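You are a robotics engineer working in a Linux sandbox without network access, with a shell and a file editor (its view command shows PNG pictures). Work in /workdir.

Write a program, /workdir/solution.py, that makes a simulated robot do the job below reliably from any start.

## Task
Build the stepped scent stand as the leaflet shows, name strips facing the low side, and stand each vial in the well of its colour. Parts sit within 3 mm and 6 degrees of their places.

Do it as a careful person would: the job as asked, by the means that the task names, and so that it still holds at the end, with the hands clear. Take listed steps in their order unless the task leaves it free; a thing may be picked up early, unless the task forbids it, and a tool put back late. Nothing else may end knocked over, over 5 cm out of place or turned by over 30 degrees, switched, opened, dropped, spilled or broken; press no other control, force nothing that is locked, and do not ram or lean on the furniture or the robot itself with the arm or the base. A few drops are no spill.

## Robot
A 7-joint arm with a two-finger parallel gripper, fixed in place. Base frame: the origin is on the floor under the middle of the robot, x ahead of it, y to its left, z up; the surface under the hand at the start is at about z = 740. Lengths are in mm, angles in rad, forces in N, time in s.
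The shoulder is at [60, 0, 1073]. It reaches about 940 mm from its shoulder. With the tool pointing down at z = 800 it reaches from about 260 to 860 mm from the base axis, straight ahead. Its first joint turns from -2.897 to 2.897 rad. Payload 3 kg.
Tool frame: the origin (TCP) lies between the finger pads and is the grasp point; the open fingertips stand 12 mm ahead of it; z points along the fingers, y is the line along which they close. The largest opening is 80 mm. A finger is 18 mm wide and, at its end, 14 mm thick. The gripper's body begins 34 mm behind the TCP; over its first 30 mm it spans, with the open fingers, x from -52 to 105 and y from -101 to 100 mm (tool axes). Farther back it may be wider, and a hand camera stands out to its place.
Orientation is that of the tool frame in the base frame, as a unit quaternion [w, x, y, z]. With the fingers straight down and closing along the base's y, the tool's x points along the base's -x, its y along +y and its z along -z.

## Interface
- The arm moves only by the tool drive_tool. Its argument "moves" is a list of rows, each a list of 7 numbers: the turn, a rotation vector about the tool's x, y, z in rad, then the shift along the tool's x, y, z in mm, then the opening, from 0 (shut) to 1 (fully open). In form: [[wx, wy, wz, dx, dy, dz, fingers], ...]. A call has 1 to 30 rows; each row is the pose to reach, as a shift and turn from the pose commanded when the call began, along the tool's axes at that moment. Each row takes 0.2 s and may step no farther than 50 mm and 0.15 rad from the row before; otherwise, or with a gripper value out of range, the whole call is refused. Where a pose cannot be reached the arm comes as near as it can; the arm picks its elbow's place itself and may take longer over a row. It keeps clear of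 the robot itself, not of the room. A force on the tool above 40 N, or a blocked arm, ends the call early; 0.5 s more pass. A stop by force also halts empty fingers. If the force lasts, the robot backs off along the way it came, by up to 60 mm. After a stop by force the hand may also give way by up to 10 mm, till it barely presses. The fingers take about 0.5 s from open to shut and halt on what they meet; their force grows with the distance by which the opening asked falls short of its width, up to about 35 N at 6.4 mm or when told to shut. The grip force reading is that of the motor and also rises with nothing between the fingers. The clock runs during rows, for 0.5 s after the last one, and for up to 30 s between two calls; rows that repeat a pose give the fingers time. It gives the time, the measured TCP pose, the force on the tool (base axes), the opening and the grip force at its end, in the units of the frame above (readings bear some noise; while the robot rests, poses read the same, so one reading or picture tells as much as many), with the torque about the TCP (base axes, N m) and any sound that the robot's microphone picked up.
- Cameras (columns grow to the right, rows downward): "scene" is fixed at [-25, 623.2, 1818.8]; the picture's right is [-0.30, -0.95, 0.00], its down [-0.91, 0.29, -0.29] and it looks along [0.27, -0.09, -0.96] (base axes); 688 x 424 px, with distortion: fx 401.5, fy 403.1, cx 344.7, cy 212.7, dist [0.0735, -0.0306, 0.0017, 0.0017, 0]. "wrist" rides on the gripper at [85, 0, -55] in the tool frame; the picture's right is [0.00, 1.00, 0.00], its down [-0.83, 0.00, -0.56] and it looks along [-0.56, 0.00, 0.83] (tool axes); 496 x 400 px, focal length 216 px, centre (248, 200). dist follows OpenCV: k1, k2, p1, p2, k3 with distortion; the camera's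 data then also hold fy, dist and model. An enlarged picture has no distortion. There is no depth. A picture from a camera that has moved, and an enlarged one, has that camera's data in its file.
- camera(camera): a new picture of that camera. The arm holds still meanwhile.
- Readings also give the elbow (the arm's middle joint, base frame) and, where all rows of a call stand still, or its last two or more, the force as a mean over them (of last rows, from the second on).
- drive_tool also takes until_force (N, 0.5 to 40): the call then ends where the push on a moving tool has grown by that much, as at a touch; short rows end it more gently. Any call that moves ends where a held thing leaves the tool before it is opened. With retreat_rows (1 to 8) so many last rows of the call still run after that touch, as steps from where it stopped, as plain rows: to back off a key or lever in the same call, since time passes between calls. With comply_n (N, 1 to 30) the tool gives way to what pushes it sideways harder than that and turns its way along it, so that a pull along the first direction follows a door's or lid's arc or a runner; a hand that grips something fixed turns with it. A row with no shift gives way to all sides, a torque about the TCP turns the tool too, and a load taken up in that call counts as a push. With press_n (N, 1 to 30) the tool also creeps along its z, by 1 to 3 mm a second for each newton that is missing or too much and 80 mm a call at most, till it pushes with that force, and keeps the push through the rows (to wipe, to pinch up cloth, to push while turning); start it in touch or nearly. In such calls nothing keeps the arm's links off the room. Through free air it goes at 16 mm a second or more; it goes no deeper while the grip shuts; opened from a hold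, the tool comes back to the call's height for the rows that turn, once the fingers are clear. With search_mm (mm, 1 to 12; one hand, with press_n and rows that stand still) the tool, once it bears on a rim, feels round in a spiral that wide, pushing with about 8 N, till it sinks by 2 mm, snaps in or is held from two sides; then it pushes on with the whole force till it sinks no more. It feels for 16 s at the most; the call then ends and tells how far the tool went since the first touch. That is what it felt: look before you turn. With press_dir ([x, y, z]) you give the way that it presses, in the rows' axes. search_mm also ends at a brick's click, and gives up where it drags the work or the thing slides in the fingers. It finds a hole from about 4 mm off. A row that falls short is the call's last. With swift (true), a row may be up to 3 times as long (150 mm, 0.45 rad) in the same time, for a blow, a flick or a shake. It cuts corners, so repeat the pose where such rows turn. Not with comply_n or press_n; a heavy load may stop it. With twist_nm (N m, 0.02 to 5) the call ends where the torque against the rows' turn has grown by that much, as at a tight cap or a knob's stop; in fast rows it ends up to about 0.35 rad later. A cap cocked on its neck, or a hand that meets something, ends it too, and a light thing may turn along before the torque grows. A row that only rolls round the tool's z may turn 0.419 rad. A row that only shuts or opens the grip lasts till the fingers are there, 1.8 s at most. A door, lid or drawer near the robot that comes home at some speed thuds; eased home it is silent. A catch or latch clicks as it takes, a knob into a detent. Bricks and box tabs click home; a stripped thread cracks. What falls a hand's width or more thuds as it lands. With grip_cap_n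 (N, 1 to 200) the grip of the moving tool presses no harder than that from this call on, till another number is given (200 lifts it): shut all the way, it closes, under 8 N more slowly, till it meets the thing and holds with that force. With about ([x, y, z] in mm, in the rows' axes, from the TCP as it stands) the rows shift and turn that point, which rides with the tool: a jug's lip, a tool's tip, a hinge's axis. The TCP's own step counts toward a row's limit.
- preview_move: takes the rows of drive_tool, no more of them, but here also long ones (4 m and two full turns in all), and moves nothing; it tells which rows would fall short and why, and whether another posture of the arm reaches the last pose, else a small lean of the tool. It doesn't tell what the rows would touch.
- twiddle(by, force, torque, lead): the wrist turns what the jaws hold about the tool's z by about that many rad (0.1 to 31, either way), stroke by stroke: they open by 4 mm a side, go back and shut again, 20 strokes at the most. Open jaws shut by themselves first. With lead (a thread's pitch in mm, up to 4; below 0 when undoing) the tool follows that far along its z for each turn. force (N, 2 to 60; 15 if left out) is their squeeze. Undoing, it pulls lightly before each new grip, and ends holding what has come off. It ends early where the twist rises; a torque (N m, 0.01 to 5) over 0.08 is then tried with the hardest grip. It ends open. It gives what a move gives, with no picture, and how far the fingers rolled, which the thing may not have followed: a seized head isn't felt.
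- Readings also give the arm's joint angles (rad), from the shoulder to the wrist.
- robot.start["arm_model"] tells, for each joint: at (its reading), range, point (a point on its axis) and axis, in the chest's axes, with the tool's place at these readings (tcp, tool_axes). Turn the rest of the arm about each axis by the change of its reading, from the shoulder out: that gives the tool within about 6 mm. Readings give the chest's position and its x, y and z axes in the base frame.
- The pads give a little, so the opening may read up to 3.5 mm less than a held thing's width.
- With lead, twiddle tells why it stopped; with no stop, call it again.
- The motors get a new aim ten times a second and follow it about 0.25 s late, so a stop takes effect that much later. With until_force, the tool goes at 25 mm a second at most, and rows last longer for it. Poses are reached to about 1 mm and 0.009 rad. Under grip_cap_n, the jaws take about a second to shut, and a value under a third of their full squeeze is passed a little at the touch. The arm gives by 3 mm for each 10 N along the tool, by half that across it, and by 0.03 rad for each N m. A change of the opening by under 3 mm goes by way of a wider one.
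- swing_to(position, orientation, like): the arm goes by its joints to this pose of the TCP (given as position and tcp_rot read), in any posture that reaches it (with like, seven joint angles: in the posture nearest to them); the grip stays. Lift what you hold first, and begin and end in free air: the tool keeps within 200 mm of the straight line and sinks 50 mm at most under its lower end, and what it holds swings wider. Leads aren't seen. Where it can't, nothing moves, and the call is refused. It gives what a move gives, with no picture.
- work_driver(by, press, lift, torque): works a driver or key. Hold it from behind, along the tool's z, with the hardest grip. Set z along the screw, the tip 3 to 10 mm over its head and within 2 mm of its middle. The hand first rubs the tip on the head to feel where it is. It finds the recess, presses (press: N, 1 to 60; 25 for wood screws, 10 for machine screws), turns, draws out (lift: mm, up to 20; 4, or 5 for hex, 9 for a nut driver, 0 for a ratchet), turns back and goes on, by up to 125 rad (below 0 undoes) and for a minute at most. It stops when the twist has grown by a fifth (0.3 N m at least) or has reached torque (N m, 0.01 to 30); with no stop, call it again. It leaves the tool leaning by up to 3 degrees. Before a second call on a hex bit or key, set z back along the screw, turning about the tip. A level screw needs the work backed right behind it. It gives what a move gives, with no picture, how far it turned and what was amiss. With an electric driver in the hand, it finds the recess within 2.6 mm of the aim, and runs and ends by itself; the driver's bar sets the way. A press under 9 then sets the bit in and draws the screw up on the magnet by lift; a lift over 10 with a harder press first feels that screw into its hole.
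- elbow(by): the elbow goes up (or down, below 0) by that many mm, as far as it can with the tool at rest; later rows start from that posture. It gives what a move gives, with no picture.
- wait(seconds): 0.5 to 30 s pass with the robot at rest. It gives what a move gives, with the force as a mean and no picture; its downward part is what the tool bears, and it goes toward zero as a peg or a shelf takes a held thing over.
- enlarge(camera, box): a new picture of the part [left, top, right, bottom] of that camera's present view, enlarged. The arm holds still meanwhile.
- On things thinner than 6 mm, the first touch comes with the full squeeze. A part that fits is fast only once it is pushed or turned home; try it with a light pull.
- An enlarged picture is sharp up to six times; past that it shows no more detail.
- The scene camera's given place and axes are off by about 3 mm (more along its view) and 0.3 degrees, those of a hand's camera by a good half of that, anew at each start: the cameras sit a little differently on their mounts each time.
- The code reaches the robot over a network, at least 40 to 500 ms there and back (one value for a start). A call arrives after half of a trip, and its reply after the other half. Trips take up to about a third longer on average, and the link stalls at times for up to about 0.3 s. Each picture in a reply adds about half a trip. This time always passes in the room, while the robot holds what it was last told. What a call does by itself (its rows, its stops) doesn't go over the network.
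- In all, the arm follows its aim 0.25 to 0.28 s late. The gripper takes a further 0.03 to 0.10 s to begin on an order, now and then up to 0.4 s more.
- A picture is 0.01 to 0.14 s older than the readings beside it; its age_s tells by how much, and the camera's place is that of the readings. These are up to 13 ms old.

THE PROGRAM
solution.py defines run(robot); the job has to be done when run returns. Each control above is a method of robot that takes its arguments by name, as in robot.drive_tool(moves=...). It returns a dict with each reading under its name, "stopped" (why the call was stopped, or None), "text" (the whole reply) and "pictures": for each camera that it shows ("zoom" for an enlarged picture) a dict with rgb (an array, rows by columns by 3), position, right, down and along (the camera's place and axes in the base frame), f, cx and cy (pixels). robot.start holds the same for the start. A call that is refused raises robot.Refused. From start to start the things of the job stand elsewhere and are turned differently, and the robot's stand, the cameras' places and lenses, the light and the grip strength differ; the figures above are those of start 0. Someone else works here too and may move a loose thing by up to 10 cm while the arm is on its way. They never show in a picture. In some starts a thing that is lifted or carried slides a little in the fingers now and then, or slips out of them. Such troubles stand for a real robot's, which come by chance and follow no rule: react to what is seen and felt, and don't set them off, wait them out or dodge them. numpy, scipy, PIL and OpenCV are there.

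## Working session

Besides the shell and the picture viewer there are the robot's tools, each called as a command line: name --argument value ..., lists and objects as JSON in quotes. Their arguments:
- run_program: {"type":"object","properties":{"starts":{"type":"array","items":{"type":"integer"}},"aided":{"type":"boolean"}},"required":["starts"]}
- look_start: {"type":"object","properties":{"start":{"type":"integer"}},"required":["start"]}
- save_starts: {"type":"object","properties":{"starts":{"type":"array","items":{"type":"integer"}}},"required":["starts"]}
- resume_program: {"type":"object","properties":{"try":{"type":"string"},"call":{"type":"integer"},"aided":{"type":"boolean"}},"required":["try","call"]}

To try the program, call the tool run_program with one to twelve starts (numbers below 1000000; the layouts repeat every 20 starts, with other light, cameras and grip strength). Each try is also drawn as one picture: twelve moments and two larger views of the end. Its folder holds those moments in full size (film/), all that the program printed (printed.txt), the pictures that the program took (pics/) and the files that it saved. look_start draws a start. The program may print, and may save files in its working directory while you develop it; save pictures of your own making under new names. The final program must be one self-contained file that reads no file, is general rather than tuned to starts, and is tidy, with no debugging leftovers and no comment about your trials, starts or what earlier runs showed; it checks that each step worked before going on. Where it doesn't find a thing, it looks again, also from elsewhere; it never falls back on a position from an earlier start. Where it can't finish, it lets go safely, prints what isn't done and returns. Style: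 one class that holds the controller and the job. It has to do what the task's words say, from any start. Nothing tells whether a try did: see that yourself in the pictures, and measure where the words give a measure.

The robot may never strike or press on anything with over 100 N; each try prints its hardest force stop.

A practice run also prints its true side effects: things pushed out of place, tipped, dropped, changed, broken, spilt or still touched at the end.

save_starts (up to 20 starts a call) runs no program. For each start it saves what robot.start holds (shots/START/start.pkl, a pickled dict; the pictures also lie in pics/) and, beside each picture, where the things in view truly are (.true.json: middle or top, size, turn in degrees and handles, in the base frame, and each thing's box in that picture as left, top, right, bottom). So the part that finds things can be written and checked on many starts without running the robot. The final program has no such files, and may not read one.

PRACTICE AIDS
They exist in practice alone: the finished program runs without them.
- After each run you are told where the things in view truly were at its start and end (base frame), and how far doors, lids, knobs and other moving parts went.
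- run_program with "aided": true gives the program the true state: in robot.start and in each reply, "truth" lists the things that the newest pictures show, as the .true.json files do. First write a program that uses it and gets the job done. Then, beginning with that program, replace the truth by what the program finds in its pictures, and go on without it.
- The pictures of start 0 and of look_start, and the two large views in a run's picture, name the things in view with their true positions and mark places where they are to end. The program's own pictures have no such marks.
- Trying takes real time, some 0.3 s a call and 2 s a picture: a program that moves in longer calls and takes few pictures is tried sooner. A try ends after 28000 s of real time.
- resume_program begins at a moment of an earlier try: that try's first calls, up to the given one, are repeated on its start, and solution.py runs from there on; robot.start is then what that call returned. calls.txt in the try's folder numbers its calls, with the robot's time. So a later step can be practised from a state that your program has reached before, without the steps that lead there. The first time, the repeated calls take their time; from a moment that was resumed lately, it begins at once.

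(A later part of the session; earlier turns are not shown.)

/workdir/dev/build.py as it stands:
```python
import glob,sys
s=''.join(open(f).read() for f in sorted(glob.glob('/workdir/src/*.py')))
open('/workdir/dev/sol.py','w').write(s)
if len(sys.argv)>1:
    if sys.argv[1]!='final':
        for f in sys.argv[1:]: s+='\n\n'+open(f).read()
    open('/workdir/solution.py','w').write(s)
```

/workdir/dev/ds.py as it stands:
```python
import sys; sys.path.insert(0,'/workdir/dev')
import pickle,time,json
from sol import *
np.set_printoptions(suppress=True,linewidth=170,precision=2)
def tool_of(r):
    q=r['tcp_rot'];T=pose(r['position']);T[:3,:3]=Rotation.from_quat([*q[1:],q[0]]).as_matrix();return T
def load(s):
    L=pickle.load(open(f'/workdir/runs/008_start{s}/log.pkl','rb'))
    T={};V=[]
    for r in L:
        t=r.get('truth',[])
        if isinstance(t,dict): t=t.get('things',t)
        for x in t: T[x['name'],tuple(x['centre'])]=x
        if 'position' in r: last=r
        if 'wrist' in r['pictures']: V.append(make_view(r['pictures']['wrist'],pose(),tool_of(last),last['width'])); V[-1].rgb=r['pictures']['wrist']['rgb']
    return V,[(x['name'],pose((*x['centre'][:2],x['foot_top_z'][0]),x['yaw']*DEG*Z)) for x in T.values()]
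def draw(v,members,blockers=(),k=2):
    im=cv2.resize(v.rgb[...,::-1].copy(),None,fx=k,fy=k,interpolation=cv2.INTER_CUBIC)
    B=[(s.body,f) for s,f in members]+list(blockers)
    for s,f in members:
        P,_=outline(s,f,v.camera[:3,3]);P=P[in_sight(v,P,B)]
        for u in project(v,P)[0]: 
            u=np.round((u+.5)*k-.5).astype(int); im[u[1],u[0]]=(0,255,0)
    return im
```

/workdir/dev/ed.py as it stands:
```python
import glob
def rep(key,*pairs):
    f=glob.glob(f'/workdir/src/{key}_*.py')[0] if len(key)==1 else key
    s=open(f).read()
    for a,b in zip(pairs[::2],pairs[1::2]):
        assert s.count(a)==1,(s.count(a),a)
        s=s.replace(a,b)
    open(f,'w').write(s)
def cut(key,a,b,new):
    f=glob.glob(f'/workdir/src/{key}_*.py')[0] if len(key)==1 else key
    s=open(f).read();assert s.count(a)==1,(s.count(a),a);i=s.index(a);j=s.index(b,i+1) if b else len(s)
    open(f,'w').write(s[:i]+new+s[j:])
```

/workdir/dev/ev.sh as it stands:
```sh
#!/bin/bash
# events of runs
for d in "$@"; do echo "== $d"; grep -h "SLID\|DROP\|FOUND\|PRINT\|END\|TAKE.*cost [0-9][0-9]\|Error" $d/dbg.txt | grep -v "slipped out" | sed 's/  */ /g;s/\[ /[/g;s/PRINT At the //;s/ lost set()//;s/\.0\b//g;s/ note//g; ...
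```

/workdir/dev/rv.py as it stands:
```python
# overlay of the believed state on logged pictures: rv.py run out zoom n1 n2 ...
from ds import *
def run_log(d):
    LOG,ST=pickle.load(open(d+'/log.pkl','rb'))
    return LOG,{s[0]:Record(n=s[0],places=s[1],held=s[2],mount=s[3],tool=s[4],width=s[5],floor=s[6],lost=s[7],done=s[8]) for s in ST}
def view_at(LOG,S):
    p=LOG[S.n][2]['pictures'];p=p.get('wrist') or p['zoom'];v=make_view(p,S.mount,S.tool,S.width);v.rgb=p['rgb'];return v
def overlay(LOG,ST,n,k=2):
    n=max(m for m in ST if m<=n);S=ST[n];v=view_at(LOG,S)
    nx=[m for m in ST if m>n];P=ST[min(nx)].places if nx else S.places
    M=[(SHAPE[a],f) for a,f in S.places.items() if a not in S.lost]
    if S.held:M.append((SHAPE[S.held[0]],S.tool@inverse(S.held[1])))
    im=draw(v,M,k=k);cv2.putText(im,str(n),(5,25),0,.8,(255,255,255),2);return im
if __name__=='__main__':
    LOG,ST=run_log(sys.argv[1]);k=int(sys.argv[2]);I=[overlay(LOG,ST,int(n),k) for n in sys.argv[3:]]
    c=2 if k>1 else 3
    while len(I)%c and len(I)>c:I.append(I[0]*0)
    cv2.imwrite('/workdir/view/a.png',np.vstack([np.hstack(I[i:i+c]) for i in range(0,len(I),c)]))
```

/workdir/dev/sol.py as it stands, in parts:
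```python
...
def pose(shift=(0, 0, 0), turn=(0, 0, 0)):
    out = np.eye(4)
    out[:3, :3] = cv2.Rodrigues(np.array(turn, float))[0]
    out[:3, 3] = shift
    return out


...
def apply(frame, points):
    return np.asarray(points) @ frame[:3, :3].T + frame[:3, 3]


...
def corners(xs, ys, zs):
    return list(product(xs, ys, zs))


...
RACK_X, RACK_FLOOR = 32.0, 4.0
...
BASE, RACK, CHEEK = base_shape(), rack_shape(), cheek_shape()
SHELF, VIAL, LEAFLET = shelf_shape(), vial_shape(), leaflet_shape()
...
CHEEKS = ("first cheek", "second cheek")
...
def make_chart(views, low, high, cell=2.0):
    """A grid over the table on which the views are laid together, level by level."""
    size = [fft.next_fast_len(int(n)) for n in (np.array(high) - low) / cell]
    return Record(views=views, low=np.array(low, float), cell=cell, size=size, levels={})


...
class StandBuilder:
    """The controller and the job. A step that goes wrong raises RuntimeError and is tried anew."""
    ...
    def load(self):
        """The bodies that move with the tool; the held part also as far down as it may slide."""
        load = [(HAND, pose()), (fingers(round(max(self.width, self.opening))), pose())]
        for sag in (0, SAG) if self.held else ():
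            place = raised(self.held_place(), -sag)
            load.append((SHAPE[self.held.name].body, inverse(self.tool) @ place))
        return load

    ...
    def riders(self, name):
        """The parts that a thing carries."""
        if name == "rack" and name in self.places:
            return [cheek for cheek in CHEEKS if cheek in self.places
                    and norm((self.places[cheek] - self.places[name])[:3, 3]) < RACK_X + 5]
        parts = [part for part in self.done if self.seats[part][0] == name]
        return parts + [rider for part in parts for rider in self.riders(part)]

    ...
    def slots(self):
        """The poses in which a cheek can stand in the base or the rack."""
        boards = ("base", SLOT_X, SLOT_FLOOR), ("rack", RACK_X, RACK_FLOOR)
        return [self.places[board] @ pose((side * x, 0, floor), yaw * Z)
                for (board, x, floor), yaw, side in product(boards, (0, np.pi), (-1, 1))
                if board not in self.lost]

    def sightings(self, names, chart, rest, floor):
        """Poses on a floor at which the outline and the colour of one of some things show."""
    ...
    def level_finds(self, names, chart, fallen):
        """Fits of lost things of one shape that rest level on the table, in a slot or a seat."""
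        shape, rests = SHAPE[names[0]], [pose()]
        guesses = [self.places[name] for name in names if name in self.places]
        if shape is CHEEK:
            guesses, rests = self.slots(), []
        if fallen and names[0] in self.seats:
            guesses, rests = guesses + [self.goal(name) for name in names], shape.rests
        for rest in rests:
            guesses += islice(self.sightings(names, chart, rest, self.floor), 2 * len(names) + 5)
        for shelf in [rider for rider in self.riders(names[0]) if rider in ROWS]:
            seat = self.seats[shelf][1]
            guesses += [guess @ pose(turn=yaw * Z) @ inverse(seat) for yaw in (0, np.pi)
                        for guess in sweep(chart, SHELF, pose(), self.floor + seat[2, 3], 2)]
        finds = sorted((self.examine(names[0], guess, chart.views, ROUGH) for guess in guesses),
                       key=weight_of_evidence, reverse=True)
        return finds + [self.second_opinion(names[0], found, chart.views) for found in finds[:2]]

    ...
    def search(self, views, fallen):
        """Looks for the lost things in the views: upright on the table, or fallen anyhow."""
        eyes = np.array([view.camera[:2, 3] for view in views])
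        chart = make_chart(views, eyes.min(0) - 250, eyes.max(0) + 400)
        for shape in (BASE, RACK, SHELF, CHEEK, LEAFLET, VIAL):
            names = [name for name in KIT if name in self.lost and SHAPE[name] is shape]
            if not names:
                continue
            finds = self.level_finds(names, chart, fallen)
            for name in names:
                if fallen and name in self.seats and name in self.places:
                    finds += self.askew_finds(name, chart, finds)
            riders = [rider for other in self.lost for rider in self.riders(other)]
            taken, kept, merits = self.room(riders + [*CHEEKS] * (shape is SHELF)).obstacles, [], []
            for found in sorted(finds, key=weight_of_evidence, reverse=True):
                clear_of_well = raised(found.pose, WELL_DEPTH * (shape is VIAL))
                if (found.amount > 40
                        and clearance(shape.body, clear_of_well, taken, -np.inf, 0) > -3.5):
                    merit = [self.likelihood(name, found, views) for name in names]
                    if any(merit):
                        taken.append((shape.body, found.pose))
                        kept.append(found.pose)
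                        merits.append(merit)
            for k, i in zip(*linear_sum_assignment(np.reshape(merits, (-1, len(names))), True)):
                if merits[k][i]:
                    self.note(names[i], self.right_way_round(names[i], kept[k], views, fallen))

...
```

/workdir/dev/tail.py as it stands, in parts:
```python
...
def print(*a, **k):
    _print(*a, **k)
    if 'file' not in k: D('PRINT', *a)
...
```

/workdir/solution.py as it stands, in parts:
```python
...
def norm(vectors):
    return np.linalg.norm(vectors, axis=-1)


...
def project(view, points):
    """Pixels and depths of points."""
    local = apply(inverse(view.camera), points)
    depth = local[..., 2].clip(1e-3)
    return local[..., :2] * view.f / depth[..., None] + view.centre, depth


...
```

run_program --starts '[121,125,126,128,129,130,131,132,133,134,138,139]'

```text
start 121: the program ran to its end; ended at 701 s after 386 calls; force stops 0; side effects: none; picture: runs/026_start121/film.png
truly, at the start (base frame, mm): slotted base middle [638.0, 276.0, 751.0], turned -49.0 degrees; stepped cheek middle [840.0, 160.0, 799.0], turned -29.0 degrees; stepped cheek middle [896.0, 129.0, 799.0], turned -29.0 degrees; base note shelf middle [429.0, 444.0, 748.0], turned 41.0 degrees; brown scent vial middle [748.0, -44.0, 772.0], turned 59.0 degrees; red scent vial middle [510.0, 156.0, 772.0], turned -129.0 degrees; black scent vial middle [804.0, -77.0, 772.0], turned -29.0 degrees; heart note shelf middle [357.0, 567.0, 748.0], turned -142.0 degrees; pink scent vial middle [747.0, 22.0, 772.0], turned 117.0 degrees; purple scent vial middle [687.0, 5.0, 772.0], turned 40.0 degrees; blue scent vial middle [831.0, -26.0, 772.0], turned -5.0 degrees; top note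 shelf middle [482.0, 375.0, 748.0], turned 39.0 degrees; yellow scent vial middle [802.0, 314.0, 772.0], turned 107.0 degrees; orange scent vial middle [615.0, 75.0, 772.0], turned -82.0 degrees; green scent vial middle [448.0, 213.0, 772.0], turned 162.0 degrees; votive middle [204.0, 571.0, 754.0], turned -45.0 degrees
truly, at the end (base frame, mm): slotted base middle [638.0, 276.0, 751.0], turned -49.0 degrees; stepped cheek middle [578.0, 346.0, 805.0], turned 131.0 degrees; stepped cheek middle [698.0, 206.0, 805.0], turned 131.0 degrees; base note shelf middle [676.0, 308.0, 784.0], turned 131.0 degrees; brown scent vial middle [710.0, 269.0, 813.0], turned 68.0 degrees; red scent vial middle [675.0, 308.0, 813.0], turned 1.0 degrees; black scent vial middle [642.0, 347.0, 813.0], turned -169.0 degrees; heart note shelf middle [638.0, 276.0, 818.0], turned 131.0 degrees; pink scent vial middle [672.0, 237.0, 847.0], turned 157.0 degrees; purple scent vial middle [638.0, 277.0, 847.0], turned 80.0 degrees; blue scent vial middle [604.0, 316.0, 847.0], turned 35.0 degrees; top note shelf middle [600.0, 244.0, 852.0], turned 130.0 degrees; yellow scent vial middle [635.0, 204.0, 881.0], turned 132.0 degrees; orange scent vial middle [601.0, 244.0, 881.0], turned -87.0 degrees; green scent vial middle [567.0, 283.0, 881.0], turned 157.0 degrees; leaflet middle [798.0, 541.0, 873.0], turned -43.0 degrees
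The stand is built and filled.

start 125: the program ran to its end; ended at 716 s after 429 calls; force stops 0; side effects: none; picture: runs/026_start125/film.png
truly, at the start (base frame, mm): slotted base middle [602.0, 417.0, 751.0], turned 145.0 degrees; stepped cheek middle [776.0, 307.0, 799.0], turned -27.0 degrees; stepped cheek middle [833.0, 278.0, 799.0], turned -27.0 degrees; base note shelf middle [356.0, 554.0, 748.0], turned -124.0 degrees; brown scent vial middle [543.0, 210.0, 772.0], turned -117.0 degrees; red scent vial middle [584.0, 94.0, 772.0], turned -81.0 degrees; black scent vial middle [655.0, 112.0, 772.0], turned 159.0 degrees; heart note shelf middle [276.0, 675.0, 748.0], turned -109.0 degrees; pink scent vial middle [842.0, 141.0, 772.0], turned -171.0 degrees; purple scent vial middle [497.0, 320.0, 772.0], turned -54.0 degrees; blue scent vial middle [659.0, 172.0, 772.0], turned -155.0 degrees; top note shelf middle [431.0, 504.0, 748.0], turned 42.0 degrees; yellow scent vial middle [916.0, 242.0, 772.0], turned 165.0 degrees; orange scent vial middle [447.0, 367.0, 772.0], turned -124.0 degrees; green scent vial middle [606.0, 203.0, 772.0], turned 86.0 degrees
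truly, at the end (base frame, mm): slotted base middle [600.0, 414.0, 751.0], turned 144.0 degrees; stepped cheek middle [675.0, 360.0, 805.0], turned -36.0 degrees; stepped cheek middle [525.0, 467.0, 805.0], turned -36.0 degrees; base note shelf middle [571.0, 373.0, 784.0], turned -36.0 degrees; brown scent vial middle [529.0, 404.0, 813.0], turned 116.0 degrees; red scent vial middle [571.0, 374.0, 813.0], turned 169.0 degrees; black scent vial middle [613.0, 344.0, 813.0], turned 46.0 degrees; heart note shelf middle [600.0, 413.0, 818.0], turned -35.0 degrees; pink scent vial middle [558.0, 444.0, 847.0], turned -116.0 degrees; purple scent vial middle [600.0, 413.0, 847.0], turned 135.0 degrees; blue scent vial middle [643.0, 384.0, 847.0], turned 80.0 degrees; top note shelf middle [630.0, 454.0, 852.0], turned -36.0 degrees; yellow scent vial middle [588.0, 485.0, 881.0], turned 84.0 degrees; orange scent vial middle [630.0, 455.0, 881.0], turned -131.0 degrees; green scent vial middle [673.0, 424.0, 881.0], turned 109.0 degrees; leaflet middle [736.0, 684.0, 873.0], turned -51.0 degrees
At the base note shelf: the base note shelf does not go in.
The stand is built and filled.

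start 126: the program ran to its end; ended at 778 s after 433 calls; force stops 0; side effects: none; picture: runs/026_start126/film.png
truly, at the start (base frame, mm): slotted base middle [472.0, 501.0, 751.0], turned -45.0 degrees; stepped cheek middle [674.0, 448.0, 799.0], turned -61.0 degrees; stepped cheek middle [705.0, 392.0, 799.0], turned -61.0 degrees; base note shelf middle [278.0, 712.0, 748.0], turned 38.0 degrees; brown scent vial middle [314.0, 485.0, 772.0], turned -132.0 degrees; red scent vial middle [601.0, 630.0, 772.0], turned 136.0 degrees; black scent vial middle [755.0, 332.0, 772.0], turned 10.0 degrees; heart note shelf middle [164.0, 739.0, 748.0], turned -148.0 degrees; pink scent vial middle [391.0, 336.0, 772.0], turned -168.0 degrees; purple scent vial middle [527.0, 314.0, 772.0], turned 108.0 degrees; blue scent vial middle [584.0, 229.0, 772.0], turned -92.0 degrees; top note shelf middle [328.0, 614.0, 748.0], turned -151.0 degrees; yellow scent vial middle [574.0, 125.0, 772.0], turned -25.0 degrees; orange scent vial middle [648.0, 178.0, 772.0], turned 7.0 degrees; green scent vial middle [636.0, 567.0, 772.0], turned -103.0 degrees
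truly, at the end (base frame, mm): slotted base middle [471.0, 498.0, 751.0], turned -43.0 degrees; stepped cheek middle [404.0, 561.0, 805.0], turned 136.0 degrees; stepped cheek middle [538.0, 435.0, 805.0], turned 136.0 degrees; base note shelf middle [505.0, 534.0, 784.0], turned 137.0 degrees; brown scent vial middle [542.0, 499.0, 813.0], turned -42.0 degrees; red scent vial middle [505.0, 534.0, 813.0], turned -42.0 degrees; black scent vial middle [467.0, 569.0, 813.0], turned -154.0 degrees; heart note shelf middle [471.0, 498.0, 818.0], turned 137.0 degrees; pink scent vial middle [509.0, 463.0, 847.0], turned -167.0 degrees; purple scent vial middle [471.0, 498.0, 847.0], turned 79.0 degrees; blue scent vial middle [434.0, 534.0, 847.0], turned -75.0 degrees; top note shelf middle [437.0, 463.0, 852.0], turned 137.0 degrees; yellow scent vial middle [475.0, 427.0, 881.0], turned 4.0 degrees; orange scent vial middle [437.0, 463.0, 881.0], turned 38.0 degrees; green scent vial middle [399.0, 499.0, 881.0], turned -86.0 degrees; cheek rack middle [689.0, 420.0, 749.0], turned -61.0 degrees
At the second cheek: the second cheek is not seen as it was set down.
The stand is built and filled.

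start 128: the program ran to its end; ended at 614 s after 395 calls; force stops 0; side effects: none; picture: runs/026_start128/film.png
truly, at the start (base frame, mm): slotted base middle [577.0, 390.0, 751.0], turned 53.0 degrees; stepped cheek middle [749.0, 270.0, 799.0], turned -31.0 degrees; stepped cheek middle [804.0, 237.0, 799.0], turned -31.0 degrees; base note shelf middle [358.0, 547.0, 748.0], turned 54.0 degrees; brown scent vial middle [525.0, 206.0, 772.0], turned 86.0 degrees; red scent vial middle [668.0, -28.0, 772.0], turned 103.0 degrees; black scent vial middle [338.0, 303.0, 772.0], turned -93.0 degrees; heart note shelf middle [240.0, 662.0, 748.0], turned -146.0 degrees; pink scent vial middle [450.0, 290.0, 772.0], turned -169.0 degrees; purple scent vial middle [694.0, 14.0, 772.0], turned -22.0 degrees; blue scent vial middle [392.0, 282.0, 772.0], turned 145.0 degrees; top note shelf middle [441.0, 507.0, 748.0], turned 49.0 degrees; yellow scent vial middle [443.0, 234.0, 772.0], turned 44.0 degrees; orange scent vial middle [615.0, 174.0, 772.0], turned -60.0 degrees; green scent vial middle [346.0, 395.0, 772.0], turned -113.0 degrees; votive middle [98.0, 677.0, 754.0], turned -45.0 degrees
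truly, at the end (base frame, mm): slotted base middle [577.0, 390.0, 751.0], turned 53.0 degrees; stepped cheek middle [522.0, 317.0, 805.0], turned 53.0 degrees; stepped cheek middle [632.0, 464.0, 805.0], turned 53.0 degrees; base note shelf middle [617.0, 361.0, 784.0], turned 53.0 degrees; brown scent vial middle [585.0, 319.0, 813.0], turned 80.0 degrees; red scent vial middle [617.0, 361.0, 813.0], turned 81.0 degrees; black scent vial middle [647.0, 403.0, 813.0], turned -117.0 degrees; heart note shelf middle [578.0, 391.0, 818.0], turned 53.0 degrees; pink scent vial middle [546.0, 350.0, 847.0], turned -101.0 degrees; purple scent vial middle [578.0, 391.0, 847.0], turned -60.0 degrees; blue scent vial middle [609.0, 432.0, 847.0], turned 64.0 degrees; top note shelf middle [537.0, 421.0, 852.0], turned 53.0 degrees; yellow scent vial middle [506.0, 380.0, 881.0], turned 52.0 degrees; orange scent vial middle [537.0, 421.0, 881.0], turned -36.0 degrees; green scent vial middle [569.0, 463.0, 881.0], turned -121.0 degrees; cheek rack middle [777.0, 253.0, 749.0], turned -31.0 degrees
At the green vial: the green vial slipped out.
The stand is built and filled.

start 129: the program ran to its end; ended at 728 s after 458 calls; force stops 0; side effects: none; picture: runs/026_start129/film.png
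truly, at the start (base frame, mm): slotted base middle [710.0, 393.0, 751.0], turned 44.0 degrees; stepped cheek middle [799.0, 270.0, 799.0], turned -35.0 degrees; stepped cheek middle [852.0, 233.0, 799.0], turned -35.0 degrees; base note shelf middle [481.0, 561.0, 748.0], turned 57.0 degrees; brown scent vial middle [703.0, 129.0, 772.0], turned -171.0 degrees; red scent vial middle [843.0, 78.0, 772.0], turned -59.0 degrees; black scent vial middle [633.0, 143.0, 772.0], turned 120.0 degrees; heart note shelf middle [395.0, 679.0, 748.0], turned -112.0 degrees; pink scent vial middle [575.0, 188.0, 772.0], turned 10.0 degrees; purple scent vial middle [922.0, 163.0, 772.0], turned 116.0 degrees; blue scent vial middle [716.0, 60.0, 772.0], turned 37.0 degrees; top note shelf middle [573.0, 504.0, 748.0], turned -136.0 degrees; yellow scent vial middle [542.0, 347.0, 772.0], turned 164.0 degrees; orange scent vial middle [767.0, 103.0, 772.0], turned -4.0 degrees; green scent vial middle [584.0, 245.0, 772.0], turned 23.0 degrees
truly, at the end (base frame, mm): slotted base middle [710.0, 393.0, 751.0], turned 44.0 degrees; stepped cheek middle [643.0, 330.0, 805.0], turned -136.0 degrees; stepped cheek middle [776.0, 457.0, 805.0], turned -136.0 degrees; base note shelf middle [676.0, 430.0, 784.0], turned -136.0 degrees; brown scent vial middle [714.0, 465.0, 813.0], turned 128.0 degrees; red scent vial middle [676.0, 429.0, 813.0], turned -104.0 degrees; black scent vial middle [639.0, 393.0, 813.0], turned 71.0 degrees; heart note shelf middle [710.0, 394.0, 818.0], turned -136.0 degrees; pink scent vial middle [747.0, 431.0, 847.0], turned 142.0 degrees; purple scent vial middle [710.0, 395.0, 847.0], turned 56.0 degrees; blue scent vial middle [672.0, 359.0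, 847.0], turned 172.0 degrees; top note shelf middle [745.0, 357.0, 852.0], turned -136.0 degrees; yellow scent vial middle [783.0, 394.0, 881.0], turned 163.0 degrees; orange scent vial middle [745.0, 358.0, 881.0], turned 11.0 degrees; green scent vial middle [708.0, 322.0, 881.0], turned 20.0 degrees; leaflet middle [814.0, 662.0, 873.0], turned -43.0 degrees
The stand is built and filled.

start 130: the program ran to its end; ended at 593 s after 383 calls; force stops 0; side effects: none; picture: runs/026_start130/film.png
truly, at the start (base frame, mm): slotted base middle [324.0, 427.0, 751.0], turned 120.0 degrees; stepped cheek middle [590.0, 416.0, 799.0], turned -43.0 degrees; stepped cheek middle [637.0, 372.0, 799.0], turned -43.0 degrees; base note shelf middle [212.0, 690.0, 748.0], turned 48.0 degrees; brown scent vial middle [588.0, 163.0, 772.0], turned 34.0 degrees; red scent vial middle [542.0, 617.0, 772.0], turned 144.0 degrees; black scent vial middle [423.0, 267.0, 772.0], turned 172.0 degrees; heart note shelf middle [205.0, 830.0, 748.0], turned -138.0 degrees; pink scent vial middle [462.0, 609.0, 772.0], turned -43.0 degrees; purple scent vial middle [521.0, 442.0, 772.0], turned -36.0 degrees; blue scent vial middle [553.0, 203.0, 772.0], turned 107.0 degrees; top note shelf middle [251.0, 619.0, 748.0], turned 48.0 degrees; yellow scent vial middle [711.0, 352.0, 772.0], turned -95.0 degrees; orange scent vial middle [425.0, 201.0, 772.0], turned 156.0 degrees; green scent vial middle [507.0, 332.0, 772.0], turned 115.0 degrees; cheek rack middle [613.0, 394.0, 749.0], turned -43.0 degrees
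truly, at the end (base frame, mm): slotted base middle [324.0, 427.0, 751.0], turned 121.0 degrees; stepped cheek middle [370.0, 348.0, 805.0], turned 121.0 degrees; stepped cheek middle [277.0, 507.0, 805.0], turned 121.0 degrees; base note shelf middle [366.0, 453.0, 784.0], turned 121.0 degrees; brown scent vial middle [392.0, 408.0, 813.0], turned 64.0 degrees; red scent vial middle [366.0, 453.0, 813.0], turned -49.0 degrees; black scent vial middle [339.0, 497.0, 813.0], turned -158.0 degrees; heart note shelf middle [324.0, 428.0, 818.0], turned 121.0 degrees; pink scent vial middle [351.0, 383.0, 847.0], turned -72.0 degrees; purple scent vial middle [324.0, 428.0, 847.0], turned -50.0 degrees; blue scent vial middle [298.0, 473.0, 847.0], turned 123.0 degrees; top note shelf middle [281.0, 402.0, 852.0], turned 121.0 degrees; yellow scent vial middle [307.0, 358.0, 881.0], turned -65.0 degrees; orange scent vial middle [281.0, 403.0, 881.0], turned -173.0 degrees; green scent vial middle [254.0, 448.0, 881.0], turned 134.0 degrees; cheek rack middle [613.0, 394.0, 749.0], turned -43.0 degrees
The stand is built and filled.

start 131: the program ran to its end; ended at 701 s after 401 calls; force stops 0; side effects: none; picture: runs/026_start131/film.png
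truly, at the start (base frame, mm): slotted base middle [593.0, 394.0, 751.0], turned -67.0 degrees; stepped cheek middle [722.0, 241.0, 799.0], turned -54.0 degrees; stepped cheek middle [760.0, 189.0, 799.0], turned -54.0 degrees; base note shelf middle [391.0, 577.0, 748.0], turned 45.0 degrees; brown scent vial middle [455.0, 235.0, 772.0], turned 168.0 degrees; red scent vial middle [411.0, 287.0, 772.0], turned 114.0 degrees; black scent vial middle [720.0, 48.0, 772.0], turned -42.0 degrees; heart note shelf middle [288.0, 619.0, 748.0], turned -118.0 degrees; pink scent vial middle [845.0, 176.0, 772.0], turned -80.0 degrees; purple scent vial middle [608.0, 62.0, 772.0], turned -92.0 degrees; blue scent vial middle [513.0, 146.0, 772.0], turned 112.0 degrees; top note shelf middle [366.0, 440.0, 748.0], turned 40.0 degrees; yellow scent vial middle [441.0, 169.0, 772.0], turned -114.0 degrees; orange scent vial middle [555.0, 178.0, 772.0], turned -177.0 degrees; green scent vial middle [664.0, -26.0, 772.0], turned 128.0 degrees
truly, at the end (base frame, mm): slotted base middle [593.0, 394.0, 751.0], turned -67.0 degrees; stepped cheek middle [557.0, 479.0, 805.0], turned -67.0 degrees; stepped cheek middle [629.0, 309.0, 805.0], turned -67.0 degrees; base note shelf middle [548.0, 374.0, 784.0], turned -67.0 degrees; brown scent vial middle [528.0, 422.0, 813.0], turned -4.0 degrees; red scent vial middle [548.0, 375.0, 813.0], turned -58.0 degrees; black scent vial middle [569.0, 327.0, 813.0], turned -18.0 degrees; heart note shelf middle [594.0, 394.0, 818.0], turned -67.0 degrees; pink scent vial middle [573.0, 442.0, 847.0], turned -73.0 degrees; purple scent vial middle [594.0, 394.0, 847.0], turned 110.0 degrees; blue scent vial middle [614.0, 346.0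, 847.0], turned -60.0 degrees; top note shelf middle [640.0, 414.0, 852.0], turned -67.0 degrees; yellow scent vial middle [620.0, 462.0, 881.0], turned -106.0 degrees; orange scent vial middle [641.0, 414.0, 881.0], turned -155.0 degrees; green scent vial middle [660.0, 367.0, 881.0], turned 164.0 degrees; leaflet middle [712.0, 665.0, 873.0], turned -47.0 degrees
truly, parts that move: gift box right back ear turns from 90 (shut) to 0 (open) degrees: 0 at the start, 0 to 0 on the way, 0 at the end
The stand is built and filled.

start 132: the program ran to its end; ended at 105 s after 54 calls; force stops 0; side effects: none; picture: runs/026_start132/film.png
truly, at the start (base frame, mm): slotted base middle [402.0, 570.0, 751.0], turned 87.0 degrees; stepped cheek middle [582.0, 662.0, 799.0], turned 1.0 degrees; stepped cheek middle [646.0, 663.0, 799.0], turned 1.0 degrees; base note shelf middle [174.0, 544.0, 748.0], turned -97.0 degrees; brown scent vial middle [648.0, 421.0, 772.0], turned 85.0 degrees; red scent vial middle [654.0, 475.0, 772.0], turned -20.0 degrees; black scent vial middle [527.0, 464.0, 772.0], turned 96.0 degrees; heart note shelf middle [-4.0, 505.0, 748.0], turned 76.0 degrees; pink scent vial middle [520.0, 768.0, 772.0], turned 159.0 degrees; purple scent vial middle [384.0, 725.0, 772.0], turned 169.0 degrees; blue scent vial middle [640.0, 523.0, 772.0], turned -121.0 degrees; top note shelf middle [260.0, 565.0, 748.0], turned -94.0 degrees; yellow scent vial middle [426.0, 402.0, 772.0], turned -70.0 degrees; orange scent vial middle [764.0, 441.0, 772.0], turned -11.0 degrees; green scent vial middle [331.0, 420.0, 772.0], turned 17.0 degrees; matchbox middle [-150.0, 618.0, 748.0], turned 80.0 degrees
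truly, at the end (base frame, mm): slotted base middle [402.0, 570.0, 751.0], turned 87.0 degrees; stepped cheek middle [582.0, 662.0, 799.0], turned 1.0 degrees; stepped cheek middle [646.0, 663.0, 799.0], turned 1.0 degrees; base note shelf middle [174.0, 544.0, 748.0], turned -97.0 degrees; brown scent vial middle [648.0, 421.0, 772.0], turned 85.0 degrees; red scent vial middle [654.0, 475.0, 772.0], turned -20.0 degrees; black scent vial middle [527.0, 464.0, 772.0], turned 96.0 degrees; heart note shelf middle [-4.0, 505.0, 748.0], turned 76.0 degrees; pink scent vial middle [520.0, 768.0, 772.0], turned 159.0 degrees; purple scent vial middle [384.0, 725.0, 772.0], turned 169.0 degrees; blue scent vial middle [640.0, 523.0, 772.0], turned -121.0 degrees; top note shelf middle [260.0, 565.0, 748.0], turned -94.0 degrees; yellow scent vial middle [426.0, 402.0, 772.0], turned -70.0 degrees; orange scent vial middle [764.0, 441.0, 772.0], turned -11.0 degrees; green scent vial middle [331.0, 420.0, 772.0], turned 17.0 degrees; matchbox middle [-150.0, 618.0, 748.0], turned 80.0 degrees
Stopped: not found: first cheek, second cheek.
Not done: first cheek, second cheek, base note shelf, heart note shelf, top note shelf, green vial, orange vial, yellow vial, blue vial, purple vial, pink vial, black vial, red vial, brown vial.

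start 133: the program ran to its end; ended at 108 s after 55 calls; force stops 0; side effects: none; picture: runs/026_start133/film.png
truly, at the start (base frame, mm): slotted base middle [655.0, 245.0, 751.0], turned -97.0 degrees; stepped cheek middle [734.0, 34.0, 799.0], turned -83.0 degrees; stepped cheek middle [742.0, -30.0, 799.0], turned -83.0 degrees; base note shelf middle [650.0, 510.0, 748.0], turned 9.0 degrees; brown scent vial middle [635.0, -95.0, 772.0], turned -118.0 degrees; red scent vial middle [614.0, 32.0, 772.0], turned -166.0 degrees; black scent vial middle [480.0, 258.0, 772.0], turned 164.0 degrees; heart note shelf middle [621.0, 603.0, 748.0], turned -2.0 degrees; pink scent vial middle [517.0, 315.0, 772.0], turned 83.0 degrees; purple scent vial middle [482.0, 117.0, 772.0], turned 155.0 degrees; blue scent vial middle [549.0, 1.0, 772.0], turned 6.0 degrees; top note shelf middle [604.0, 415.0, 748.0], turned 0.0 degrees; yellow scent vial middle [830.0, 120.0, 772.0], turned 0.0 degrees; orange scent vial middle [571.0, -84.0, 772.0], turned 46.0 degrees; green scent vial middle [495.0, 24.0, 772.0], turned 65.0 degrees; cheek rack middle [738.0, 2.0, 749.0], turned -83.0 degrees
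truly, at the end (base frame, mm): slotted base middle [655.0, 245.0, 751.0], turned -97.0 degrees; stepped cheek middle [734.0, 34.0, 799.0], turned -83.0 degrees; stepped cheek middle [742.0, -30.0, 799.0], turned -83.0 degrees; base note shelf middle [650.0, 510.0, 748.0], turned 9.0 degrees; brown scent vial middle [635.0, -95.0, 772.0], turned -118.0 degrees; red scent vial middle [614.0, 32.0, 772.0], turned -166.0 degrees; black scent vial middle [480.0, 258.0, 772.0], turned 164.0 degrees; heart note shelf middle [621.0, 603.0, 748.0], turned -2.0 degrees; pink scent vial middle [517.0, 315.0, 772.0], turned 83.0 degrees; purple scent vial middle [482.0, 117.0, 772.0], turned 155.0 degrees; blue scent vial middle [549.0, 1.0, 772.0], turned 6.0 degrees; top note shelf middle [604.0, 415.0, 748.0], turned 0.0 degrees; yellow scent vial middle [830.0, 120.0, 772.0], turned 0.0 degrees; orange scent vial middle [571.0, -84.0, 772.0], turned 46.0 degrees; green scent vial middle [495.0, 24.0, 772.0], turned 65.0 degrees
truly, parts that move: gift box right front ear turns from 90 (shut) to 0 (open) degrees: 0 at the start, 0 to 0 on the way, 0 at the end
Stopped: not found: heart note shelf.
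Not done: first cheek, second cheek, base note shelf, heart note shelf, top note shelf, green vial, orange vial, yellow vial, blue vial, purple vial, pink vial, black vial, red vial, brown vial.

start 134: the program ran to its end; ended at 752 s after 388 calls; force stops 0; side effects: none; picture: runs/026_start134/film.png
truly, at the start (base frame, mm): slotted base middle [379.0, 532.0, 751.0], turned -52.0 degrees; stepped cheek middle [556.0, 365.0, 799.0], turned -45.0 degrees; stepped cheek middle [601.0, 319.0, 799.0], turned -45.0 degrees; base note shelf middle [320.0, 748.0, 748.0], turned 38.0 degrees; brown scent vial middle [495.0, 380.0, 772.0], turned 34.0 degrees; red scent vial middle [474.0, 262.0, 772.0], turned -10.0 degrees; black scent vial middle [652.0, 265.0, 772.0], turned -53.0 degrees; heart note shelf middle [61.0, 735.0, 748.0], turned -131.0 degrees; pink scent vial middle [344.0, 302.0, 772.0], turned 118.0 degrees; purple scent vial middle [516.0, 178.0, 772.0], turned 3.0 degrees; blue scent vial middle [578.0, 167.0, 772.0], turned -172.0 degrees; top note shelf middle [223.0, 434.0, 748.0], turned 137.0 degrees; yellow scent vial middle [539.0, 454.0, 772.0], turned -125.0 degrees; orange scent vial middle [607.0, 209.0, 772.0], turned -112.0 degrees; green scent vial middle [407.0, 330.0, 772.0], turned -91.0 degrees; cheek rack middle [579.0, 342.0, 749.0], turned -45.0 degrees
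truly, at the end (base frame, mm): slotted base middle [379.0, 532.0, 751.0], turned -52.0 degrees; stepped cheek middle [436.0, 460.0, 805.0], turned 128.0 degrees; stepped cheek middle [322.0, 604.0, 805.0], turned 128.0 degrees; base note shelf middle [418.0, 562.0, 784.0], turned 129.0 degrees; brown scent vial middle [450.0, 521.0, 813.0], turned 72.0 degrees; red scent vial middle [418.0, 562.0, 813.0], turned 14.0 degrees; black scent vial middle [386.0, 603.0, 813.0], turned 137.0 degrees; heart note shelf middle [379.0, 532.0, 818.0], turned 129.0 degrees; pink scent vial middle [412.0, 492.0, 847.0], turned 110.0 degrees; purple scent vial middle [380.0, 533.0, 847.0], turned 26.0 degrees; blue scent vial middle [348.0, 573.0, 847.0], turned -148.0 degrees; top note shelf middle [340.0, 501.0, 852.0], turned 128.0 degrees; yellow scent vial middle [372.0, 461.0, 881.0], turned -117.0 degrees; orange scent vial middle [340.0, 502.0, 881.0], turned -72.0 degrees; green scent vial middle [307.0, 542.0, 881.0], turned -69.0 degrees; leaflet middle [631.0, 680.0, 873.0], turned -40.0 degrees
The stand is built and filled.

start 138: the program ran to its end; ended at 671 s after 414 calls; force stops 0; side effects: none; picture: runs/026_start138/film.png
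truly, at the start (base frame, mm): slotted base middle [685.0, 448.0, 751.0], turned -40.0 degrees; stepped cheek middle [827.0, 350.0, 799.0], turned -47.0 degrees; stepped cheek middle [871.0, 303.0, 799.0], turned -47.0 degrees; base note shelf middle [332.0, 670.0, 748.0], turned 64.0 degrees; brown scent vial middle [673.0, 119.0, 772.0], turned -127.0 degrees; red scent vial middle [741.0, 254.0, 772.0], turned -137.0 degrees; black scent vial middle [625.0, 294.0, 772.0], turned 79.0 degrees; heart note shelf middle [535.0, 636.0, 748.0], turned 77.0 degrees; pink scent vial middle [754.0, 190.0, 772.0], turned -135.0 degrees; purple scent vial middle [548.0, 351.0, 772.0], turned 33.0 degrees; blue scent vial middle [675.0, 193.0, 772.0], turned 2.0 degrees; top note shelf middle [455.0, 330.0, 748.0], turned -57.0 degrees; yellow scent vial middle [808.0, 115.0, 772.0], turned -29.0 degrees; orange scent vial middle [572.0, 173.0, 772.0], turned -58.0 degrees; green scent vial middle [734.0, 32.0, 772.0], turned 106.0 degrees
truly, at the end (base frame, mm): slotted base middle [685.0, 448.0, 751.0], turned -40.0 degrees; stepped cheek middle [614.0, 508.0, 805.0], turned -40.0 degrees; stepped cheek middle [755.0, 389.0, 805.0], turned -40.0 degrees; base note shelf middle [653.0, 411.0, 784.0], turned -40.0 degrees; brown scent vial middle [613.0, 445.0, 813.0], turned -106.0 degrees; red scent vial middle [653.0, 411.0, 813.0], turned -103.0 degrees; black scent vial middle [692.0, 378.0, 813.0], turned 113.0 degrees; heart note shelf middle [685.0, 448.0, 818.0], turned -40.0 degrees; pink scent vial middle [645.0, 481.0, 847.0], turned 65.0 degrees; purple scent vial middle [685.0, 448.0, 847.0], turned -141.0 degrees; blue scent vial middle [725.0, 415.0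, 847.0], turned 38.0 degrees; top note shelf middle [717.0, 487.0, 852.0], turned -40.0 degrees; yellow scent vial middle [678.0, 521.0, 881.0], turned -9.0 degrees; orange scent vial middle [718.0, 487.0, 881.0], turned -67.0 degrees; green scent vial middle [757.0, 454.0, 881.0], turned 141.0 degrees; cheek rack middle [849.0, 326.0, 749.0], turned -47.0 degrees
At the top note shelf: the grasp no longer suits the top note shelf.
At the top note shelf: the top note shelf slipped out.
The stand is built and filled.

start 139: the program ran to its end; ended at 663 s after 407 calls; force stops 0; side effects: none; picture: runs/026_start139/film.png
truly, at the start (base frame, mm): slotted base middle [693.0, 345.0, 751.0], turned -134.0 degrees; stepped cheek middle [787.0, 215.0, 799.0], turned -56.0 degrees; stepped cheek middle [823.0, 162.0, 799.0], turned -56.0 degrees; base note shelf middle [488.0, 484.0, 748.0], turned 57.0 degrees; brown scent vial middle [872.0, 326.0, 772.0], turned -26.0 degrees; red scent vial middle [882.0, 108.0, 772.0], turned 177.0 degrees; black scent vial middle [703.0, 84.0, 772.0], turned 164.0 degrees; heart note shelf middle [479.0, 664.0, 748.0], turned 52.0 degrees; pink scent vial middle [564.0, 169.0, 772.0], turned -6.0 degrees; purple scent vial middle [786.0, 25.0, 772.0], turned -118.0 degrees; blue scent vial middle [947.0, 79.0, 772.0], turned 52.0 degrees; top note shelf middle [572.0, 430.0, 748.0], turned 38.0 degrees; yellow scent vial middle [726.0, -2.0, 772.0], turned 30.0 degrees; orange scent vial middle [811.0, -45.0, 772.0], turned 79.0 degrees; green scent vial middle [666.0, 134.0, 772.0], turned 109.0 degrees; votive middle [239.0, 607.0, 754.0], turned -45.0 degrees
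truly, at the end (base frame, mm): slotted base middle [693.0, 345.0, 751.0], turned -134.0 degrees; stepped cheek middle [757.0, 411.0, 805.0], turned 46.0 degrees; stepped cheek middle [629.0, 279.0, 805.0], turned 46.0 degrees; base note shelf middle [728.0, 310.0, 784.0], turned 46.0 degrees; brown scent vial middle [692.0, 274.0, 813.0], turned 95.0 degrees; red scent vial middle [728.0, 310.0, 813.0], turned -62.0 degrees; black scent vial middle [764.0, 348.0, 813.0], turned -74.0 degrees; heart note shelf middle [693.0, 345.0, 818.0], turned 46.0 degrees; pink scent vial middle [658.0, 308.0, 847.0], turned -66.0 degrees; purple scent vial middle [694.0, 344.0, 847.0], turned -158.0 degrees; blue scent vial middle [729.0, 382.0, 847.0], turned 173.0 degrees; top note shelf middle [657.0, 380.0, 852.0], turned 46.0 degrees; yellow scent vial middle [621.0, 343.0, 881.0], turned 62.0 degrees; orange scent vial middle [658.0, 380.0, 881.0], turned 110.0 degrees; green scent vial middle [694.0, 418.0, 881.0], turned 125.0 degrees; leaflet middle [942.0, 447.0, 873.0], turned -45.0 degrees
The stand is built and filled.
```

```bash
cd /workdir; cp dev/sol.py dev/keep/run026.py; cp dev/sol.py solution.py; dev/ev.sh runs/026_* | grep -v "TAKE\|END\|built"
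```

```text
== runs/026_start121
== runs/026_start125
101 base shelf: the base shelf does not go in.
103 SLID 0.85 268 [-0.3 0.2 5.9] [-0.1 -0.7 0.1]
386 SLID 0.63 108 [3.6 -0.3 12.7] [0.2 0.1 -0.1]
== runs/026_start126
59 second cheek: the second cheek is not seen as it was set down.
== runs/026_start128
== runs/026_start129
48 SLID 0.79 247 [0.2 -0. 2.6] [-0. -0.2 -0.1]
330 SLID 0.62 56 [-0.5 -0.2 0.6] [-0.1 2.3 -0. ]
== runs/026_start130
== runs/026_start131
== runs/026_start132
54 PRINT Stopped: not found: first cheek second cheek.
54 PRINT Not done: first cheek second cheek base shelf heart shelf top shelf green vial orange vial yellow vial blue vial purple vial pink vial black 
== runs/026_start133
55 PRINT Stopped: not found: heart shelf.
55 PRINT Not done: first cheek second cheek base shelf heart shelf top shelf green vial orange vial yellow vial blue vial purple vial pink vial black 
== runs/026_start134
== runs/026_start138
133 top shelf: the grasp no longer suits the top shelf.
== runs/026_start139
```

```bash
cd /workdir; cp dev/keep/run023.py solution.py; grep " rack \| cheek " runs/026_start132/dbg.txt | sed 's/  */ /g' | awk '{k=$1; if(c[k]++<14)print}' | cut -c1-85 | head -16; grep "\[62[0-9]\.[0-9 ]* 60" runs/026_start133/dbg.txt | sed 's/  */ /g' | cut -c1-90 | head -5; python3 - <<'E'
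import sys;sys.path.insert(0,'dev')
from rv import *
I=[]
for s,p in ((132,(614,662,760)),(133,(621,603,750))):
    LOG,ST=run_log(f'runs/026_start{s}');V=[view_at(LOG,ST[n]) for n in sorted(ST)[:11]]
    V.sort(key=lambda v:norm(project(v,np.array([p]))[0][0]-(248,130)));I+=[v.rgb[:320,:,::-1] for v in V[:2]]
cv2.imwrite('view/a.png',np.vstack([np.hstack(I[:2]),np.hstack(I[2:])]))
E
```

```text
26 ex <genexpr> rack [610.6 660.4 740. ] 0.36 482 paint 0.98/0 [ 1.1 1.5 -0. ] [-0. -
26 ex <genexpr> rack [592.3 660.2 740. ] 0.36 488 paint 0.85/0 [0.8 1.3 0. ] [-0. -0.
26 ex <genexpr> rack [639.8 661.1 740. ] 0.28 460 paint 0.82/0 [ 2.3 0.2 -0. ] [-0. -
26 ex <genexpr> rack [470.6 603.6 740. ] 0.24 280 paint 0.31/0 [ 3.1 -5.3 -0. ] [0. 0
26 ex second_opinion rack [609.5 660.5 740. ] 0.35 483 paint 0.98/0 [ 5.2 0.4 -0. ] [
26 ex second_opinion rack [592.3 660.2 740. ] 0.36 488 paint 0.85/0 [ -3.7 -11.4 0. ]
26 ex second_opinion rack [592.3 660.2 740. ] 0.36 488 paint 0.85/0 [ 9.7 -7. 0. ] [-
26 ex second_opinion rack [592.3 660.2 740. ] 0.36 488 paint 0.85/0 [9.7 7.1 0. ] [-0
26 ex second_opinion rack [606.8 660.4 740. ] 0.34 485 paint 0.99/0 [10.8 11.6 -0. ] 
26 ex second_opinion rack [610.8 660.4 740. ] 0.36 481 paint 0.98/0 [-11.9 0. -0. ] [
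26 ex second_opinion rack [610.6 660.4 740. ] 0.36 482 paint 0.98/0 [ -3.7 -11.4 -0. 
26 ex second_opinion rack [592.3 660.2 740. ] 0.36 488 paint 0.85/0 [-8.6 -7.2 0. ] [
26 ex second_opinion rack [610. 660.5 740. ] 0.35 482 paint 0.98/0 [ 9.1 7.1 -0. ] [-
26 ex second_opinion rack [610.7 660.4 740. ] 0.36 482 paint 0.98/0 [-3.6 11.4 -0. ] 
54 ex <genexpr> first cheek [645.7 662.6 743.7] 0.49 943 paint 0.96/0 [21.4 2.1 -0. ]
54 ex second_opinion first cheek [645.7 662.6 743.7] 0.50 943 paint 0.96/0 [-12. 0. -
```

View /workdir/view/a.png

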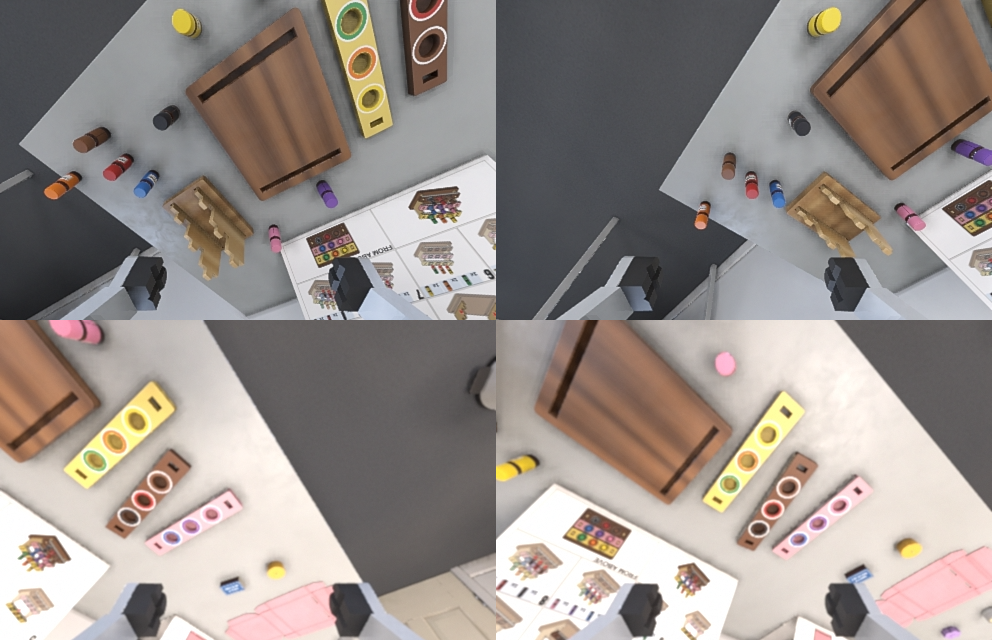

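save_starts --starts '[132,133,1000,1001,1002,1003,1004,1005,1006,1007,1008,1009,1010,1011,1012,1013,1014,1015,1016,1017]'

```text
shots/132: start.pkl, pics/000_scene.true.json, pics/000_wrist.true.json
shots/133: start.pkl, pics/000_scene.true.json, pics/000_wrist.true.json
shots/1000: start.pkl, pics/000_scene.true.json, pics/000_wrist.true.json
shots/1001: start.pkl, pics/000_scene.true.json, pics/000_wrist.true.json
shots/1002: start.pkl, pics/000_scene.true.json, pics/000_wrist.true.json
shots/1003: start.pkl, pics/000_scene.true.json, pics/000_wrist.true.json
shots/1004: start.pkl, pics/000_scene.true.json, pics/000_wrist.true.json
shots/1005: start.pkl, pics/000_scene.true.json, pics/000_wrist.true.json
shots/1006: start.pkl, pics/000_scene.true.json, pics/000_wrist.true.json
shots/1007: start.pkl, pics/000_scene.true.json, pics/000_wrist.true.json
shots/1008: start.pkl, pics/000_scene.true.json, pics/000_wrist.true.json
shots/1009: start.pkl, pics/000_scene.true.json, pics/000_wrist.true.json
shots/1010: start.pkl, pics/000_scene.true.json, pics/000_wrist.true.json
shots/1011: start.pkl, pics/000_scene.true.json, pics/000_wrist.true.json
shots/1012: start.pkl, pics/000_scene.true.json, pics/000_wrist.true.json
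shots/1013: start.pkl, pics/000_scene.true.json, pics/000_wrist.true.json
shots/1014: start.pkl, pics/000_scene.true.json, pics/000_wrist.true.json
shots/1015: start.pkl, pics/000_scene.true.json, pics/000_wrist.true.json
shots/1016: start.pkl, pics/000_scene.true.json, pics/000_wrist.true.json
shots/1017: start.pkl, pics/000_scene.true.json, pics/000_wrist.true.json
```

```bash
cd /workdir; cat > dev/t24.py <<'E'
# direct sweep for cheeks in first surveys
from rv import *
L=pickle.load(open('/workdir/dev/layouts.pkl','rb'))
for d in sys.argv[1:]:
    LOG,ST=run_log(d);s=int(d.split('start')[1]);V=[view_at(LOG,ST[n]) for n in sorted(ST)[:11]]
    B=StandBuilder(Record(start=LOG[0][2],Refused=KeyError));T=[f for n,f in L[s%20] if 'stepped cheek' in n]
    eyes=np.array([v.camera[:2,3] for v in V]);ch=make_chart(V,eyes.min(0)-250,eyes.max(0)+400);t=time.time()
    G=list(islice(B.sightings(list(CHEEKS),ch,pose(),744),30));t=time.time()-t
    print(s,[next((i for i,g in enumerate(G) if norm((g-f)[:2,3])<9 and g[:3,0]@f[:3,0]>.98),None) for f in T],'%.0fs'%t,end=' | ',flush=True)
E
export OMP_NUM_THREADS=1; (python3 dev/t24.py runs/026_* runs/018_start7* > /tmp/a.txt 2>&1 & python3 dev/t24.py runs/021_* runs/023_* > /tmp/b.txt 2>&1; wait; cat /tmp/a.txt /tmp/b.txt)
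```

```text
121 [0, 1] 3s | 125 [0, 1] 3s | 126 [1, 0] 2s | 128 [0, 1] 2s | 129 [0, 1] 3s | 130 [1, 0] 3s | 131 [0, 1] 3s | 132 [1, 0] 3s | 133 [0, 1] 3s | 134 [0, 1] 3s | 138 [0, 1] 3s | 139 [1, 0] 3s | 70 [1, 0] 3s | 72 [0, 1] 3s | 73 [1, 0] 3s | 79 [1, 0] 3s | 61 [0, 1] 3s | 68 [0, 1] 3s | 71 [1, 0] 2s | 74 [0, 1] 3s | 75 [1, 0] 2s | 78 [0, 1] 3s | 84 [1, 0] 2s | 92 [0, 1] 3s | 100 [1, 0] 2s | 102 [0, 1] 3s | 103 [0, 1] 3s | 104 [0, 1] 3s | 107 [0, 1] 3s | 109 [0, 1] 3s | 116 [0, 1] 3s | 117 [1, 0] 3s | 
```

```bash
cd /workdir/dev && PYTHONPATH=. python3 - <<'E'
from ed import *
rep('f','(BASE, RACK, SHELF, CHEEK, LEAFLET, VIAL):','(BASE, SHELF, CHEEK, RACK, LEAFLET, VIAL):',
'''            guesses, rests = self.slots(), []
''','''            racked = self.sightings(names, chart, pose(), self.floor + RACK_FLOOR)
            guesses, rests = [*self.slots(), *islice(racked, 4)], []
''',
'''            return [cheek for cheek in CHEEKS if cheek in self.places
                    and norm((self.places[cheek] - self.places[name])[:3, 3]) < RACK_X + 5]
''','''            feet = apply(self.places[name], corners((-RACK_X, RACK_X), [0], [RACK_FLOOR]))
            return [cheek for cheek in CHEEKS
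                    if cheek in self.places and norm(self.places[cheek][:3, 3] - feet).min() < 5]
''')
E
cd /workdir; python3 dev/build.py
```

```text
(no output)
```

save_starts --starts '[1020,1021,1022,1023,1024,1025,1026,1027,1028,1029,1030,1031,1032,1033,1034,1035,1036,1037,1038,1039]'

```text
shots/1020: start.pkl, pics/000_scene.true.json, pics/000_wrist.true.json
shots/1021: start.pkl, pics/000_scene.true.json, pics/000_wrist.true.json
shots/1022: start.pkl, pics/000_scene.true.json, pics/000_wrist.true.json
shots/1023: start.pkl, pics/000_scene.true.json, pics/000_wrist.true.json
shots/1024: start.pkl, pics/000_scene.true.json, pics/000_wrist.true.json
shots/1025: start.pkl, pics/000_scene.true.json, pics/000_wrist.true.json
shots/1026: start.pkl, pics/000_scene.true.json, pics/000_wrist.true.json
shots/1027: start.pkl, pics/000_scene.true.json, pics/000_wrist.true.json
shots/1028: start.pkl, pics/000_scene.true.json, pics/000_wrist.true.json
shots/1029: start.pkl, pics/000_scene.true.json, pics/000_wrist.true.json
shots/1030: start.pkl, pics/000_scene.true.json, pics/000_wrist.true.json
shots/1031: start.pkl, pics/000_scene.true.json, pics/000_wrist.true.json
shots/1032: start.pkl, pics/000_scene.true.json, pics/000_wrist.true.json
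shots/1033: start.pkl, pics/000_scene.true.json, pics/000_wrist.true.json
shots/1034: start.pkl, pics/000_scene.true.json, pics/000_wrist.true.json
shots/1035: start.pkl, pics/000_scene.true.json, pics/000_wrist.true.json
shots/1036: start.pkl, pics/000_scene.true.json, pics/000_wrist.true.json
shots/1037: start.pkl, pics/000_scene.true.json, pics/000_wrist.true.json
shots/1038: start.pkl, pics/000_scene.true.json, pics/000_wrist.true.json
shots/1039: start.pkl, pics/000_scene.true.json, pics/000_wrist.true.json
```

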